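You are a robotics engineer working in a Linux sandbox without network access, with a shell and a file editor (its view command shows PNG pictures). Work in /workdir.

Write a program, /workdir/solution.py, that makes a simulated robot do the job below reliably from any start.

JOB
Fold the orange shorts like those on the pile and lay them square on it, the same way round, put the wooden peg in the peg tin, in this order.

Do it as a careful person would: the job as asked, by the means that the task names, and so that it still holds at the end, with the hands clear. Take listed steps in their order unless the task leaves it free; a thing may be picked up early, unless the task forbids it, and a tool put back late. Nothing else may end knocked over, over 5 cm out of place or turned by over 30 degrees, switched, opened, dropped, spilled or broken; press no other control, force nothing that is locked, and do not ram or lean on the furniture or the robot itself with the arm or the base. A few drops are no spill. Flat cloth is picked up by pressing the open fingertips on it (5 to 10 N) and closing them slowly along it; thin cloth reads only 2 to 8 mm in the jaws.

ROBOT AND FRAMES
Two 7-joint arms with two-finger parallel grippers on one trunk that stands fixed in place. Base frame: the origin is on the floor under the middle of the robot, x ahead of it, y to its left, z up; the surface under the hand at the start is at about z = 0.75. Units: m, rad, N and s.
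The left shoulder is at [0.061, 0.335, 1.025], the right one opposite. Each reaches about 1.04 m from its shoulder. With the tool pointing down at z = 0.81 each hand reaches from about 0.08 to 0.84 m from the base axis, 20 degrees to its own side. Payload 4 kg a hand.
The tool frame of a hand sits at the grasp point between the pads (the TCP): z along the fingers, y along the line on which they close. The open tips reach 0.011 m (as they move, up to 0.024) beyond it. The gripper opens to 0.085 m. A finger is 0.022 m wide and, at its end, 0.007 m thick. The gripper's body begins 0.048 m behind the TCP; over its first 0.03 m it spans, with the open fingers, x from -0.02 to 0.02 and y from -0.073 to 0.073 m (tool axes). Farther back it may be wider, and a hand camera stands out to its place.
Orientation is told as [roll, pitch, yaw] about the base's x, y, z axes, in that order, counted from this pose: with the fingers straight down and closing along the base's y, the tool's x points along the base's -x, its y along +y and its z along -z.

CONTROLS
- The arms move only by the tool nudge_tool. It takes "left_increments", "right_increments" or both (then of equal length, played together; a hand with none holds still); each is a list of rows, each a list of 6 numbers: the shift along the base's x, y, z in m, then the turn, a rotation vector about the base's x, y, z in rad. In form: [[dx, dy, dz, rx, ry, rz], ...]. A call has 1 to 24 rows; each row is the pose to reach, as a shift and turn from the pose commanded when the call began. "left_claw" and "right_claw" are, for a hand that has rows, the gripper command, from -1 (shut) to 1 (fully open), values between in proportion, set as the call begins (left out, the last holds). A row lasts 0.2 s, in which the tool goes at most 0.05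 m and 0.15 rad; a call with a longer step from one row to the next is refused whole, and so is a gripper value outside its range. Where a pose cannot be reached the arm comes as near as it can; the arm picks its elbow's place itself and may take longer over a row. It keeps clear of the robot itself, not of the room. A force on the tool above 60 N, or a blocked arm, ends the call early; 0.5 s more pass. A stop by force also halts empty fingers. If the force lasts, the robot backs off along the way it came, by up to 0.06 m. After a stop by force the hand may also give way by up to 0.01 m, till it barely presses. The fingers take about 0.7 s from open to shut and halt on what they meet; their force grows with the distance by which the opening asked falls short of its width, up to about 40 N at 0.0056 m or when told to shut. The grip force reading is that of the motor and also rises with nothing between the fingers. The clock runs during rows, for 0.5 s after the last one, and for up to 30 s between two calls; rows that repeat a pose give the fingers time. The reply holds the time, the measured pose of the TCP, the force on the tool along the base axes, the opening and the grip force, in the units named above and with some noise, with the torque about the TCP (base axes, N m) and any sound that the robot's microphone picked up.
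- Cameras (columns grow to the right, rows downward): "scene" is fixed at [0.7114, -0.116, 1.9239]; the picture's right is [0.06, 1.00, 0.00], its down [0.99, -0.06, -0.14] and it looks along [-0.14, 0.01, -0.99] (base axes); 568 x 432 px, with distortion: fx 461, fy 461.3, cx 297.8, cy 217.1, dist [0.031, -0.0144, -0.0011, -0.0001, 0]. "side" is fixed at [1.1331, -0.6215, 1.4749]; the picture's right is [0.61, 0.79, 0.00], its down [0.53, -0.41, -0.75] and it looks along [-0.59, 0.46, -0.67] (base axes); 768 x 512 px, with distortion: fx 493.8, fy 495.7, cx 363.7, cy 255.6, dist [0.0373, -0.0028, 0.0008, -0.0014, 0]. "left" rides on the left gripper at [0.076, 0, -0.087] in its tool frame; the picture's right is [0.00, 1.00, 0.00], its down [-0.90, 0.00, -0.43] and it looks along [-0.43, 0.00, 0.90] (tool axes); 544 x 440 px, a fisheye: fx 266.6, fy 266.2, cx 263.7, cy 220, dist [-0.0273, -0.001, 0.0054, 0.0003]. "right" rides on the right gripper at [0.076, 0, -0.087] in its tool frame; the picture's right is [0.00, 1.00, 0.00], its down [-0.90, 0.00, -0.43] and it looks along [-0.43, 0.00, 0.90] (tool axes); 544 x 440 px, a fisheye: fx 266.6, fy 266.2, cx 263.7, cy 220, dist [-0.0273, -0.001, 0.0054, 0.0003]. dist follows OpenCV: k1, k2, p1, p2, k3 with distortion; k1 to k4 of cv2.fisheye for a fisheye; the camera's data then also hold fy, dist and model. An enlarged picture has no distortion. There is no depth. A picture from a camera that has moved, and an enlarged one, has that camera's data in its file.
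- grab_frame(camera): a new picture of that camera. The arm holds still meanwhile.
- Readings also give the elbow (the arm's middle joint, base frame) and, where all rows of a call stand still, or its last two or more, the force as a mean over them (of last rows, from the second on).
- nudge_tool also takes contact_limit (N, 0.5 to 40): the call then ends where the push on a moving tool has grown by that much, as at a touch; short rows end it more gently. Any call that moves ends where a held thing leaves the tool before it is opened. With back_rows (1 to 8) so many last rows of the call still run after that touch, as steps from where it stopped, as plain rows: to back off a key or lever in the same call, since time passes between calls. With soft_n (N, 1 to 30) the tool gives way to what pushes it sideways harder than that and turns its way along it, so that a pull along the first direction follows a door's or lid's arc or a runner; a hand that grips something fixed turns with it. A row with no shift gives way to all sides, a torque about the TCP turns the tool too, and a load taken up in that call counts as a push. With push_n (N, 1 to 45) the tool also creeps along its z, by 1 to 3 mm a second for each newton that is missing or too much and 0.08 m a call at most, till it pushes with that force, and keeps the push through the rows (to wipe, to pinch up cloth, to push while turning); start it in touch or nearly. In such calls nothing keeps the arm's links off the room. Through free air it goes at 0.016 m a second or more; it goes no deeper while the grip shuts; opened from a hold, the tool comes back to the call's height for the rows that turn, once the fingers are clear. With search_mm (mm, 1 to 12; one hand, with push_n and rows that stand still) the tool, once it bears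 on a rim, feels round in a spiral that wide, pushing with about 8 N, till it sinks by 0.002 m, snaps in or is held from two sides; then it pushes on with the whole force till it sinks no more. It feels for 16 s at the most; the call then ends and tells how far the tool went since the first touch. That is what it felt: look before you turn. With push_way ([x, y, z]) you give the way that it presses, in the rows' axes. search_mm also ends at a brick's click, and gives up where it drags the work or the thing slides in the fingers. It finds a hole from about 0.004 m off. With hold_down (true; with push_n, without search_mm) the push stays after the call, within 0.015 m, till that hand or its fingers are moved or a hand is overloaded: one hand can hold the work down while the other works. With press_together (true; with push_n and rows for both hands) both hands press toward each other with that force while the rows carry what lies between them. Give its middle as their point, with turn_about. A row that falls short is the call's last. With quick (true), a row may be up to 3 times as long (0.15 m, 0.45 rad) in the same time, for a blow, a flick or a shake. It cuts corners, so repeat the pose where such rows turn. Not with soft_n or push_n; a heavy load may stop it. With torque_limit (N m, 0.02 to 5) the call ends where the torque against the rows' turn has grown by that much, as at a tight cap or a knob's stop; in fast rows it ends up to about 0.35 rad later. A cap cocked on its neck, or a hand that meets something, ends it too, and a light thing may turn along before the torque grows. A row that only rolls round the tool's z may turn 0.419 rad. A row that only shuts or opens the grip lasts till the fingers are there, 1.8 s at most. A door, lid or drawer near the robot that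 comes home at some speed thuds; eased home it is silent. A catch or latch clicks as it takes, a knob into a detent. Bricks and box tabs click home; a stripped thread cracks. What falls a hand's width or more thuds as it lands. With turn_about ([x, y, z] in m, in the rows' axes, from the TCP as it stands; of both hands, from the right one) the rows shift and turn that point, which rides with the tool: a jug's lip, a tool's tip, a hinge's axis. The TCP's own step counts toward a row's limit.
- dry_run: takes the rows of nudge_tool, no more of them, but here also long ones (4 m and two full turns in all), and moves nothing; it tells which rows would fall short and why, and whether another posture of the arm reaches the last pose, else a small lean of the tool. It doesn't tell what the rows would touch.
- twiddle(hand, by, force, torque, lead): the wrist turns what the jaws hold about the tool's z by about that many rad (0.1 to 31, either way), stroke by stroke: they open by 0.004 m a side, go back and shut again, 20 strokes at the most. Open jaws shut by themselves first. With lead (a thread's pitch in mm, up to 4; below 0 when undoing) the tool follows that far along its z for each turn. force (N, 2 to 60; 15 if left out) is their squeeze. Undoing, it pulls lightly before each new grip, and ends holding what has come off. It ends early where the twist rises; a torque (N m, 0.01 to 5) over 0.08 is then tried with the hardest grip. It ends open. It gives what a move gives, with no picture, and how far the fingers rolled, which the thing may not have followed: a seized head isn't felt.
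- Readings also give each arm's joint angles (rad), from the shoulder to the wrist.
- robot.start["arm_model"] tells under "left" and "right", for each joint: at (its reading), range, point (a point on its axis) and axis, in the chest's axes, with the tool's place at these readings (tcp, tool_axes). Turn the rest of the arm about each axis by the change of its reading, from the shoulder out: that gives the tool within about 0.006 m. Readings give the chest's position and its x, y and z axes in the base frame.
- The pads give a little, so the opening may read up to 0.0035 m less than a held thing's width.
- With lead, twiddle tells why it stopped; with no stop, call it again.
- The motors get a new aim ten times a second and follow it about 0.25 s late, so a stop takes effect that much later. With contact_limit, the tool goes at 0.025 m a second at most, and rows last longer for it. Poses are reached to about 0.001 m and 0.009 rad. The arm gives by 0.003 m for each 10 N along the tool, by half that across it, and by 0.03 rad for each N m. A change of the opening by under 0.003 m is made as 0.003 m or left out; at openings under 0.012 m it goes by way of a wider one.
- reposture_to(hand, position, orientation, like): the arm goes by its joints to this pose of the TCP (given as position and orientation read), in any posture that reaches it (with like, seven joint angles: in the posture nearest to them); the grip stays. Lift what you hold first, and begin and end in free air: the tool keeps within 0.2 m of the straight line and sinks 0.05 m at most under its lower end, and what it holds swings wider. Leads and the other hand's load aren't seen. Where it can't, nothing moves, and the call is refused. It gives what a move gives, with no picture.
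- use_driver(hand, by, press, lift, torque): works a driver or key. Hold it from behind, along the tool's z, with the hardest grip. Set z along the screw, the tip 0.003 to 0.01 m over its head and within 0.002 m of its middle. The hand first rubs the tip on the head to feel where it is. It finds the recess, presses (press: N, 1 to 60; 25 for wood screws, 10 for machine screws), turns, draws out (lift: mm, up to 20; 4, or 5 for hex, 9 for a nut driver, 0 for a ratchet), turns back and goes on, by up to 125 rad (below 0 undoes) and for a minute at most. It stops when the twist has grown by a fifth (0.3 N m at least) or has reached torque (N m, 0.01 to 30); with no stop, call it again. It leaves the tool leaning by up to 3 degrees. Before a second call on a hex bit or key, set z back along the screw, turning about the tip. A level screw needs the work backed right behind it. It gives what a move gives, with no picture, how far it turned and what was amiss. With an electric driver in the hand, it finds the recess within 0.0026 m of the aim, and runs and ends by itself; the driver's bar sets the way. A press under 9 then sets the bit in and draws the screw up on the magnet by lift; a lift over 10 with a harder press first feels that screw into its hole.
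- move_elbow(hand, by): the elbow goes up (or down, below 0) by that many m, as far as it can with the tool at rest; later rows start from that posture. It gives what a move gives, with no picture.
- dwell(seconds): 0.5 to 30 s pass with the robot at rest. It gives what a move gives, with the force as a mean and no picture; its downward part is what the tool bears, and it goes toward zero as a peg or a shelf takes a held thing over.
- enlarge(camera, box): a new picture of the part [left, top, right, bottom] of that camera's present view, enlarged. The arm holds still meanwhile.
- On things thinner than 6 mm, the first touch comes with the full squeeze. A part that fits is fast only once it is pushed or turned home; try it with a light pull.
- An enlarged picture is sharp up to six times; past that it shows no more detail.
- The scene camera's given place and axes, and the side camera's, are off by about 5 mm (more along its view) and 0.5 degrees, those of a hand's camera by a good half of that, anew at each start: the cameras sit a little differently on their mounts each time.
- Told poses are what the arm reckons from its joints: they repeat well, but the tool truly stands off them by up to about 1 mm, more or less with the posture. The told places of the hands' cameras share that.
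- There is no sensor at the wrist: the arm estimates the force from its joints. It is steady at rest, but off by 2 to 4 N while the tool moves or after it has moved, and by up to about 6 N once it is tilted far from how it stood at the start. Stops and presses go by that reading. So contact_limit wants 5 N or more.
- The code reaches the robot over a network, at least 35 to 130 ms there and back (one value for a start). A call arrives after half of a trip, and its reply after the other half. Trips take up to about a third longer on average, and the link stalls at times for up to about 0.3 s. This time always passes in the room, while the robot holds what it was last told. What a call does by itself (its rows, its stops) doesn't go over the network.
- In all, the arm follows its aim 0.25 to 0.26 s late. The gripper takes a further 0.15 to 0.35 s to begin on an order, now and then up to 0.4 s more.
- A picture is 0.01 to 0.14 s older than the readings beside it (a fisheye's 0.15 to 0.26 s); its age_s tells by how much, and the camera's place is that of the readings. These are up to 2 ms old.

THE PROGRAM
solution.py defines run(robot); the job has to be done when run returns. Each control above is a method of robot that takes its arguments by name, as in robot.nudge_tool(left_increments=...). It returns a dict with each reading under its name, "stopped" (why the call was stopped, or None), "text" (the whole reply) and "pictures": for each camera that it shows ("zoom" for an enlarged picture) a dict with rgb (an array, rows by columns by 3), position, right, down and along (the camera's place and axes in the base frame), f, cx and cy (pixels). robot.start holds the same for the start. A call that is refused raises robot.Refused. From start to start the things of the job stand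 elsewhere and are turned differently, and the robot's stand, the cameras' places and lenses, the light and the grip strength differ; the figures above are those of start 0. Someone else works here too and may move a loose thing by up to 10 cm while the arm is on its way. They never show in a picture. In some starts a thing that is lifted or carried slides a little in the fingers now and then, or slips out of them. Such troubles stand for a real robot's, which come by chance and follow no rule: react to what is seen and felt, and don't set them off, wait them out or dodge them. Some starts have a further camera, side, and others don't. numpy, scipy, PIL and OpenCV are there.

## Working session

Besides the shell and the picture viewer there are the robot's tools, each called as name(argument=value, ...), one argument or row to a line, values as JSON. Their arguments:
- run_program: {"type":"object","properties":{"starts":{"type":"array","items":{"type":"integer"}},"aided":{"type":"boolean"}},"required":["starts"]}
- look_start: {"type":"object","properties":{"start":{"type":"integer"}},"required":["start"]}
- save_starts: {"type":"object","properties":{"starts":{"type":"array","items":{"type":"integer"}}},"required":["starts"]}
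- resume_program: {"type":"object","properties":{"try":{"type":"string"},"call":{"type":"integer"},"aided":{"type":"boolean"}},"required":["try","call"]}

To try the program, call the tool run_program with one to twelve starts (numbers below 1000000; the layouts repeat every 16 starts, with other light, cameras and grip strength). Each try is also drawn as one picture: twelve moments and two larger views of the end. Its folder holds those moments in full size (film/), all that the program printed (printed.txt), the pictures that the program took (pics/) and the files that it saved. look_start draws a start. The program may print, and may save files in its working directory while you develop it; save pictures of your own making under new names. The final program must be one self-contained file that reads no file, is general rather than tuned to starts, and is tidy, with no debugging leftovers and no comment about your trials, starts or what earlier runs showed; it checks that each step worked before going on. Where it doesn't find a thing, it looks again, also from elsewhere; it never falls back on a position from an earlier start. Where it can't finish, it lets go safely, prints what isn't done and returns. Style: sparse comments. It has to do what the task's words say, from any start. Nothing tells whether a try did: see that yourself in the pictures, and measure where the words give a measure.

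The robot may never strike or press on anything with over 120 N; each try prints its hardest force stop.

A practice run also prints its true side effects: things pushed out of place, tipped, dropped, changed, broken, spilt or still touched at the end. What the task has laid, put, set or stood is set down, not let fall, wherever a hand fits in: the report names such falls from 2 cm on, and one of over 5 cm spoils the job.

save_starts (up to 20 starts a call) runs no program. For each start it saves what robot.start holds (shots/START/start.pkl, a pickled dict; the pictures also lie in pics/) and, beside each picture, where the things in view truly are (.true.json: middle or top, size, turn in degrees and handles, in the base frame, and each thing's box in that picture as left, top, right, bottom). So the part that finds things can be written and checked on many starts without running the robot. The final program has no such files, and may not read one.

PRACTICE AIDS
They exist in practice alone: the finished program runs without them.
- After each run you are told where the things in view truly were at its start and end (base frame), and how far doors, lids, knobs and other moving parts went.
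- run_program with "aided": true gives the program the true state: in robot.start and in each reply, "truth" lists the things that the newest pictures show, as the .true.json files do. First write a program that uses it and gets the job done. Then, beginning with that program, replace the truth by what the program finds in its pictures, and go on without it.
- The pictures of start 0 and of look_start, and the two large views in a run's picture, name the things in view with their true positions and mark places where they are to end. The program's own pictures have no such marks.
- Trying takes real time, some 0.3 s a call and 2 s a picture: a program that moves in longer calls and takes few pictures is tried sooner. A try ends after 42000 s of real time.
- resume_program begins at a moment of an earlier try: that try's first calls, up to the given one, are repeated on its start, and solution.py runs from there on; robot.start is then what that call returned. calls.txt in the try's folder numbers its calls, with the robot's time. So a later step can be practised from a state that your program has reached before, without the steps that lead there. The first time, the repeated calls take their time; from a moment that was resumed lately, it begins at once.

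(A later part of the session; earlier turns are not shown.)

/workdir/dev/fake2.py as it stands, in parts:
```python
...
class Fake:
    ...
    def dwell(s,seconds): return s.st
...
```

```bash
cd /workdir; python3 dev/looks.py 330 5 1 14 009_start4 009_start11; cp /tmp/s.png /tmp/s1.png; python3 dev/looks.py 330 5 1 14 009_start0 009_start7; cp /tmp/s.png /tmp/s2.png; ls start0/pics; cat runs/009_start4/log.txt | grep -v '^  ' | cut -c1-220
```

```text
000_left.json
000_left.png
000_right.json
000_right.png
000_scene.json
000_scene.png
000_side.json
000_side.png
VARIANT 4 {'gap': 0.045, 'drop': 0.008, 'short': 0.015, 'force': 6, 'brush': 0.0}
TIN [0.389 0.446] 0.103 0.075 117
PEG [0.567 0.427] 18 [43, 4, 44, 4]
PILE [ 0.404 -0.142 -0.006] 0.03
SITE [ 0.69  -0.08   1.745] cost 0.00597
LOOK 1 area 0.042 ([[0.592, 0.006, 0.751], [0.575, 0.135, 0.751], [0.457, 0.147, 0.752], [0.441, -0.004, 0.753]], [0.512, 0.103, 0.752], 0.18, 0.859)
KNOWN None {'H1': [0.57, 0.15], 'W0': [0.45, 0.15], 'W1': [0.44, -0.01]}
STRIP right [ 0.46 -0.    0.77  3.37  0.    0.  ] -1
LOOK 2 area 0.060 ([[0.82, -0.022, 0.754], [0.826, -0.15, 0.751], [0.804, -0.278, 0.796], [0.791, -0.378, 0.763]], [0.845, -0.306, 0.803], 0.24, 0.822)
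KNOWN strip {'H0': [0.82, -0.02], 'W1': [0.78, -0.36]}
PAIR gap 0.312 [ 0.82 -0.02] [ 0.78 -0.36]
SIDE HOLD
SPAN 0.470 from 0.265 True
LOOK 3 area 0.114 ([[0.288, 0.337, 0.751], [0.707, 0.177, 0.751], [0.473, -0.037, 0.772], [0.43, 0.006, 0.751]], [0.463, -0.044, 0.755], 0.47, 0.802)
KNOWN site {'H0': [0.27, 0.34], 'H1': [0.74, 0.21], 'W1': [0.4, 0.05]}
WHOLE [ 0.558 -0.068  1.904] 0.73 NEAR [ 0.657 -0.052  1.752] 0.59
STRAYS 0.228 0.018
PAIR gap 0.175 [0.27 0.34] [0.4  0.05]
SIDE HOLD
SPAN 0.327 from 0.259 True
LOOK 4 area 0.136 ([[0.35, 0.268, 0.751], [0.825, 0.221, 0.751], [0.727, 0.046, 0.752], [0.523, 0.001, 0.752]], [0.564, -0.025, 0.751], 0.56, 0.808)
KNOWN site {'H0': [0.32, 0.27], 'H1': [0.85, 0.24]}
WHOLE [ 0.533 -0.171  1.51 ] 0.73 NEAR [ 0.711 -0.04   1.822] 0.49
STRAYS 0.162 0.029
STRIP left [0.83 0.23 0.77 3.41 0.24 0.07] 1
LOOK 5 area 0.099 ([[0.792, -0.133, 0.772], [0.852, 0.467, 0.755], [0.802, 0.078, 0.751], [0.661, -0.087, 0.751]], [0.749, -0.027, 0.778], 0.42, 0.814)
KNOWN strip {'H0': [0.81, -0.13], 'H1': [0.86, 0.45], 'W1': [0.68, -0.08]}
PAIR gap 0.457 [0.86 0.45] [ 0.68 -0.08]
END HOLD
SPAN 0.612 from 0.509 True
LOOK 6 area 0.155 ([[0.479, 0.06, 0.765], [0.913, 0.5, 0.756], [0.759, 0.073, 0.752], [0.889, -0.134, 0.759]], [0.899, -0.052, 0.752], 0.64, 0.795)
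KNOWN ends {'H0': [0.48, 0.06], 'H1': [0.92, 0.51], 'W1': [0.89, -0.13]}
PAIR gap 0.290 [0.48 0.06] [ 0.89 -0.13]
SIDE HOLD
SPAN 0.466 from 0.364 True
LOOK 7 area 0.192 ([[0.294, 0.32, 0.752], [0.903, 0.234, 0.752], [0.795, -0.087, 0.758], [0.45, -0.117, 0.762]], [0.605, -0.108, 0.751], 0.79, 0.789)
KNOWN site {'H0': [0.28, 0.33], 'H1': [0.92, 0.25], 'W0': [0.79, -0.08], 'W1': [0.45, -0.12]}
WHOLE [ 0.636 -0.098  1.675] 0.47 NEAR [ 0.637 -0.097  1.68 ] 0.24
STRAYS 0.135 0.026
PAIR gap 0.310 [0.92 0.25] [ 0.79 -0.08]
PULL -1
SPAN 0.421 from 0.267 True
LOOK 8 area 0.207 ([[0.321, 0.306, 0.761], [0.921, 0.38, 0.761], [0.863, -0.064, 0.758], [0.511, -0.112, 0.774]], [0.678, -0.097, 0.751], 0.86, 0.782)
KNOWN pull {'H0': [0.32, 0.32], 'H1': [0.93, 0.38], 'W0': [0.86, -0.06], 'W1': [0.5, -0.11]}
WHOLE [ 0.683 -0.088  1.751] 0.42 NEAR [ 0.698 -0.087  1.758] 0.25
STRAYS 0.056 0.021
PAIR gap 0.405 [0.93 0.38] [ 0.86 -0.06]
PULL -1
SPAN 0.389 from 0.360 True
LOOK 9 area 0.205 ([[0.356, 0.285, 0.761], [0.943, 0.397, 0.757], [0.925, -0.024, 0.759], [0.583, -0.121, 0.773]], [0.748, -0.085, 0.751], 0.85, 0.781)
KNOWN pull {'H0': [0.36, 0.3], 'H1': [0.95, 0.4], 'W0': [0.92, -0.02], 'W1': [0.58, -0.12]}
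WHOLE [ 0.754 -0.073  1.855] 0.43 NEAR [ 0.763 -0.073  1.855] 0.27
STRAYS 0.052 0.019
TROUBLE the fingers shut on nothing
TIN [0.389 0.444] 0.101 0.076 117
PEG [0.568 0.427] 18 [45, 4]
PEG HELD 0.015
```

View /workdir/start0/pics/000_side.png

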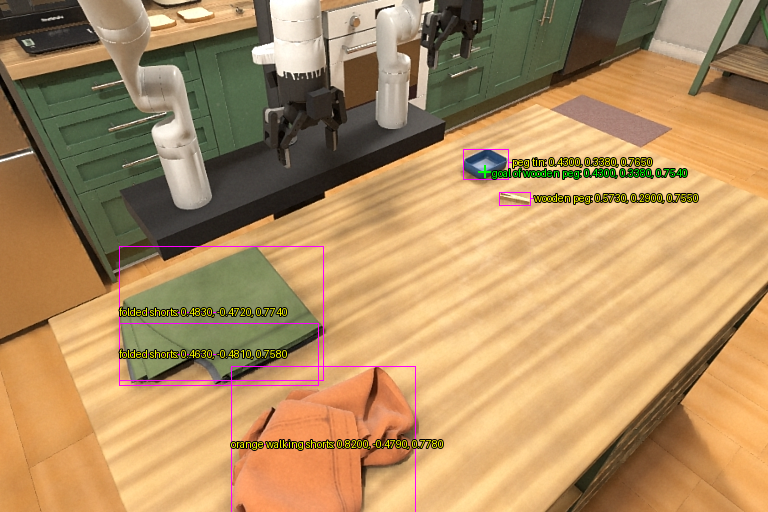

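View /tmp/s1.png

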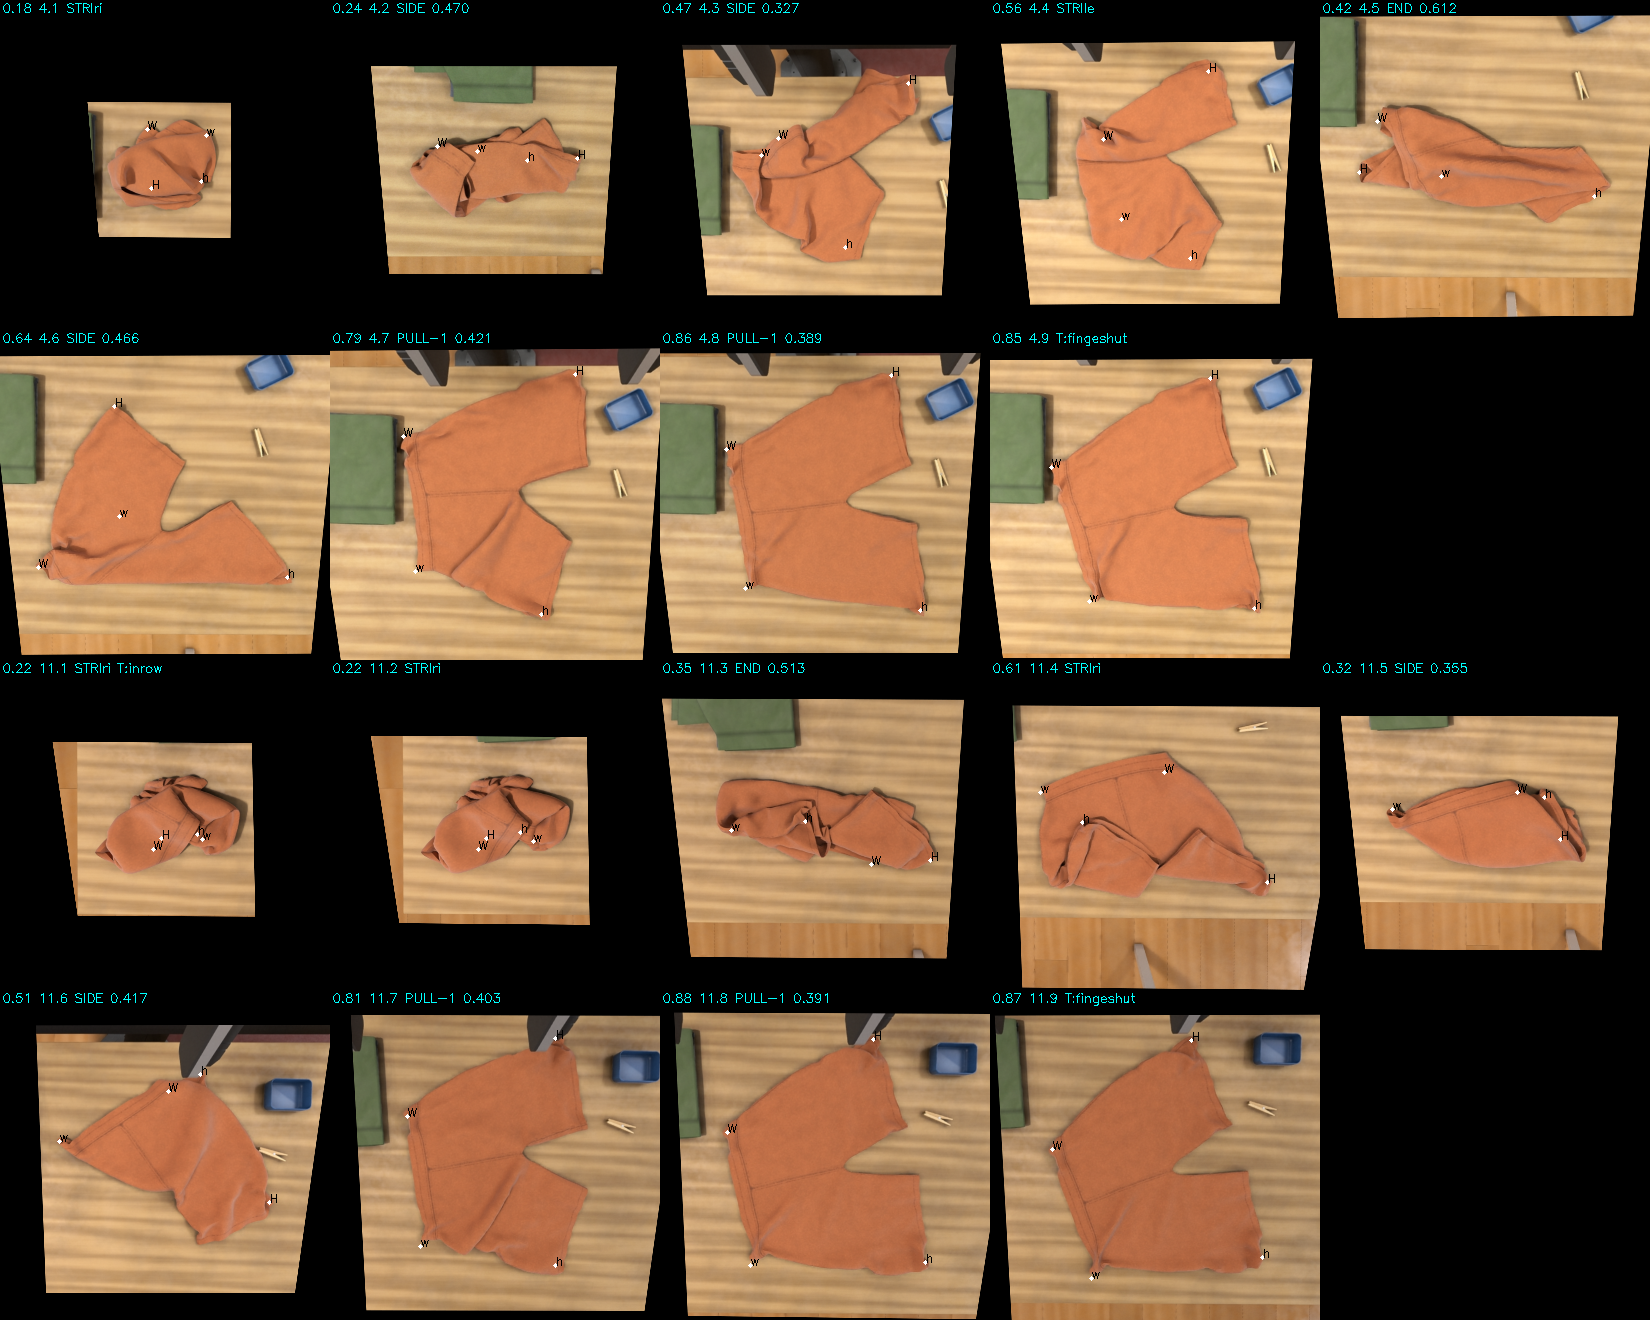

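View /tmp/s2.png

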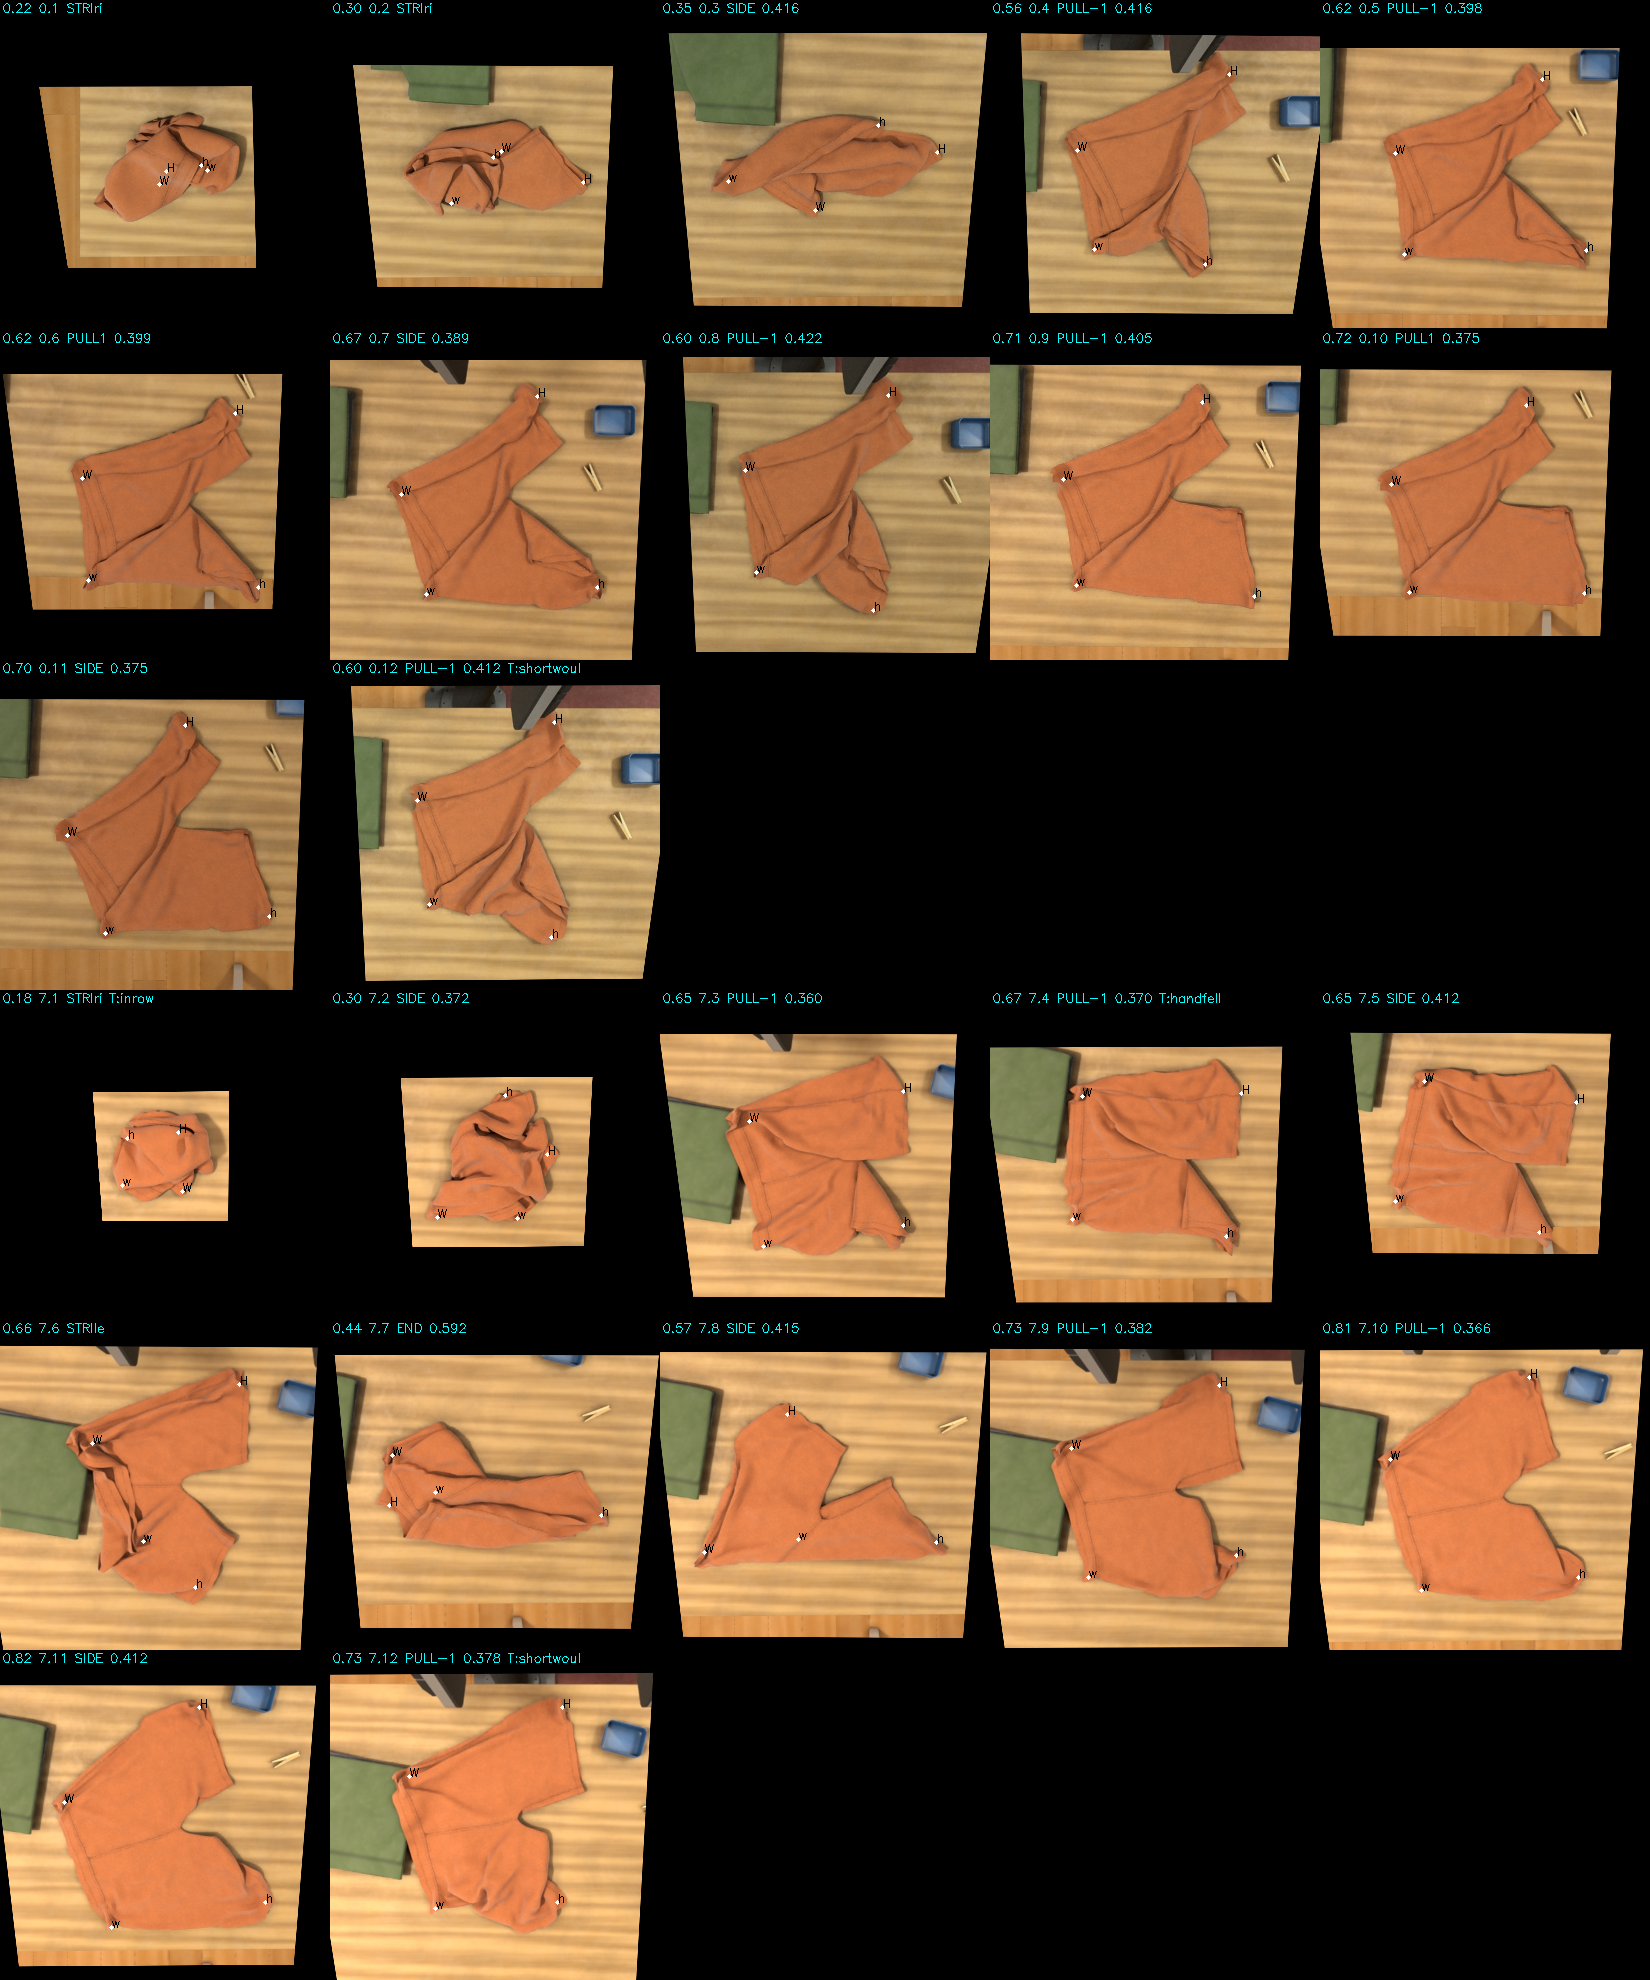

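```bash
cd /workdir; cp solution.py dev/solution_009.py; cat > solution.py <<'E'
import time
def run(robot):
    print("begin", time.time())
    for k in range(4):
        robot.dwell(seconds=3)
    print("end", time.time())
E
head -30 runs/009_start4/calls.txt | cut -c1-150; wc -l runs/009_start4/calls.txt
```

```text
1 8.6 s reposture_to
2 15.1 s reposture_to
3 16.7 s nudge_tool
4 16.8 s enlarge
5 17.0 s enlarge
6 17.1 s enlarge
7 17.2 s enlarge
8 18.7 s nudge_tool
9 18.8 s enlarge
10 20.7 s nudge_tool
11 20.8 s enlarge
12 20.9 s enlarge
13 21.1 s enlarge
14 21.2 s enlarge
15 24.9 s nudge_tool
16 27.7 s nudge_tool
17 32.3 s nudge_tool
18 37.3 s nudge_tool
19 42.3 s nudge_tool
20 44.3 s nudge_tool
21 45.9 s nudge_tool
22 49.7 s nudge_tool
23 49.8 s enlarge
24 49.9 s enlarge
25 50.0 s enlarge
26 50.1 s enlarge
27 54.9 s nudge_tool
28 57.1 s nudge_tool
29 58.2 s nudge_tool
30 64.0 s nudge_tool
143 runs/009_start4/calls.txt
```

resume_program(
  try="009_start4",
  call=3,
  aided=true,
)

```text
start 4: the program ran to its end; ended at 31 s after 4 calls; force stops 0; side effects: none; picture: runs/010_start4/film.png
truly, at the start (base frame, m): orange walking shorts middle [0.537, 0.026, 0.782], its own corners (two of the hem, then the upper outer ends) [[0.592, 0.006, 0.751], [0.575, 0.135, 0.751], [0.457, 0.147, 0.752], [0.441, -0.004, 0.753]], the middle of its top edge [0.512, 0.103, 0.752], 18% lying open; wooden peg middle [0.572, 0.423, 0.755], turned -163.0 degrees; peg tin top [0.39, 0.439, 0.754], turned -64.0 degrees; peg tin middle [0.39, 0.439, 0.765], turned -64.0 degrees
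truly, at the end (base frame, m): orange walking shorts middle [0.537, 0.026, 0.782], its own corners (two of the hem, then the upper outer ends) [[0.592, 0.006, 0.751], [0.575, 0.135, 0.751], [0.457, 0.147, 0.752], [0.441, -0.004, 0.753]], the middle of its top edge [0.512, 0.103, 0.752], 18% lying open; wooden peg middle [0.572, 0.423, 0.755], turned -163.0 degrees; peg tin top [0.39, 0.439, 0.754], turned -64.0 degrees; folded shorts middle [0.535, -0.295, 0.774], turned -91.0 degrees
begin 1798835666.0023417
end 1798835675.7709324
```

resume_program(
  try="009_start11",
  call=3,
  aided=true,
)

```text
start 11: the program ran to its end; ended at 32 s after 4 calls; force stops 0; side effects: none; picture: runs/011_start11/film.png
truly, at the start (base frame, m): orange walking shorts middle [0.764, -0.509, 0.778], its own corners (two of the hem, then the upper outer ends) [[0.802, -0.53, 0.751], [0.791, -0.438, 0.751], [0.805, -0.424, 0.794], [0.831, -0.55, 0.76]], the middle of its top edge [0.771, -0.426, 0.801], 22% lying open; wooden peg middle [0.521, 0.243, 0.755], turned -81.0 degrees; peg tin top [0.362, 0.274, 0.754], turned 89.0 degrees; folded shorts middle [0.432, -0.52, 0.774], turned -86.0 degrees; folded shorts middle [0.414, -0.533, 0.758], turned -89.0 degrees; peg tin middle [0.362, 0.274, 0.765], turned 89.0 degrees
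truly, at the end (base frame, m): orange walking shorts middle [0.764, -0.509, 0.778], its own corners (two of the hem, then the upper outer ends) [[0.802, -0.53, 0.751], [0.791, -0.438, 0.751], [0.805, -0.424, 0.794], [0.831, -0.55, 0.76]], the middle of its top edge [0.771, -0.426, 0.801], 22% lying open; wooden peg middle [0.521, 0.243, 0.755], turned -81.0 degrees; peg tin top [0.362, 0.274, 0.754], turned 89.0 degrees
begin 1798835723.0087068
end 1798835732.8729835
```

```bash
cd /workdir; cp dev/solution_009.py solution.py; python3 dev/looks.py 250 8 2 12 009_start1 009_start2 009_start3 009_start6; cp /tmp/s.png /tmp/s1.png; python3 dev/looks.py 250 8 2 12 009_start8 009_start9 009_start10 009_start13; cp /tmp/s.png /tmp/s2.png; ls runs/007_start0 runs/008_start1 runs/006_start2 | head -60
```

```text
runs/006_start2:
calls.txt
film
film.png
pics
printed.txt
solution.py
v0.png
v1.png
v2.png
v9left.png
v9right.png

runs/007_start0:
calls.txt
film
film.png
log.txt
pics
printed.txt
solution.py
t0.pkl
t1.pkl
t2.pkl
t3.pkl
v0.png
v1.png
v2.png
v3.png

runs/008_start1:
calls.txt
film
film.png
log.txt
out.pkl
pics
printed.txt
solution.py
```

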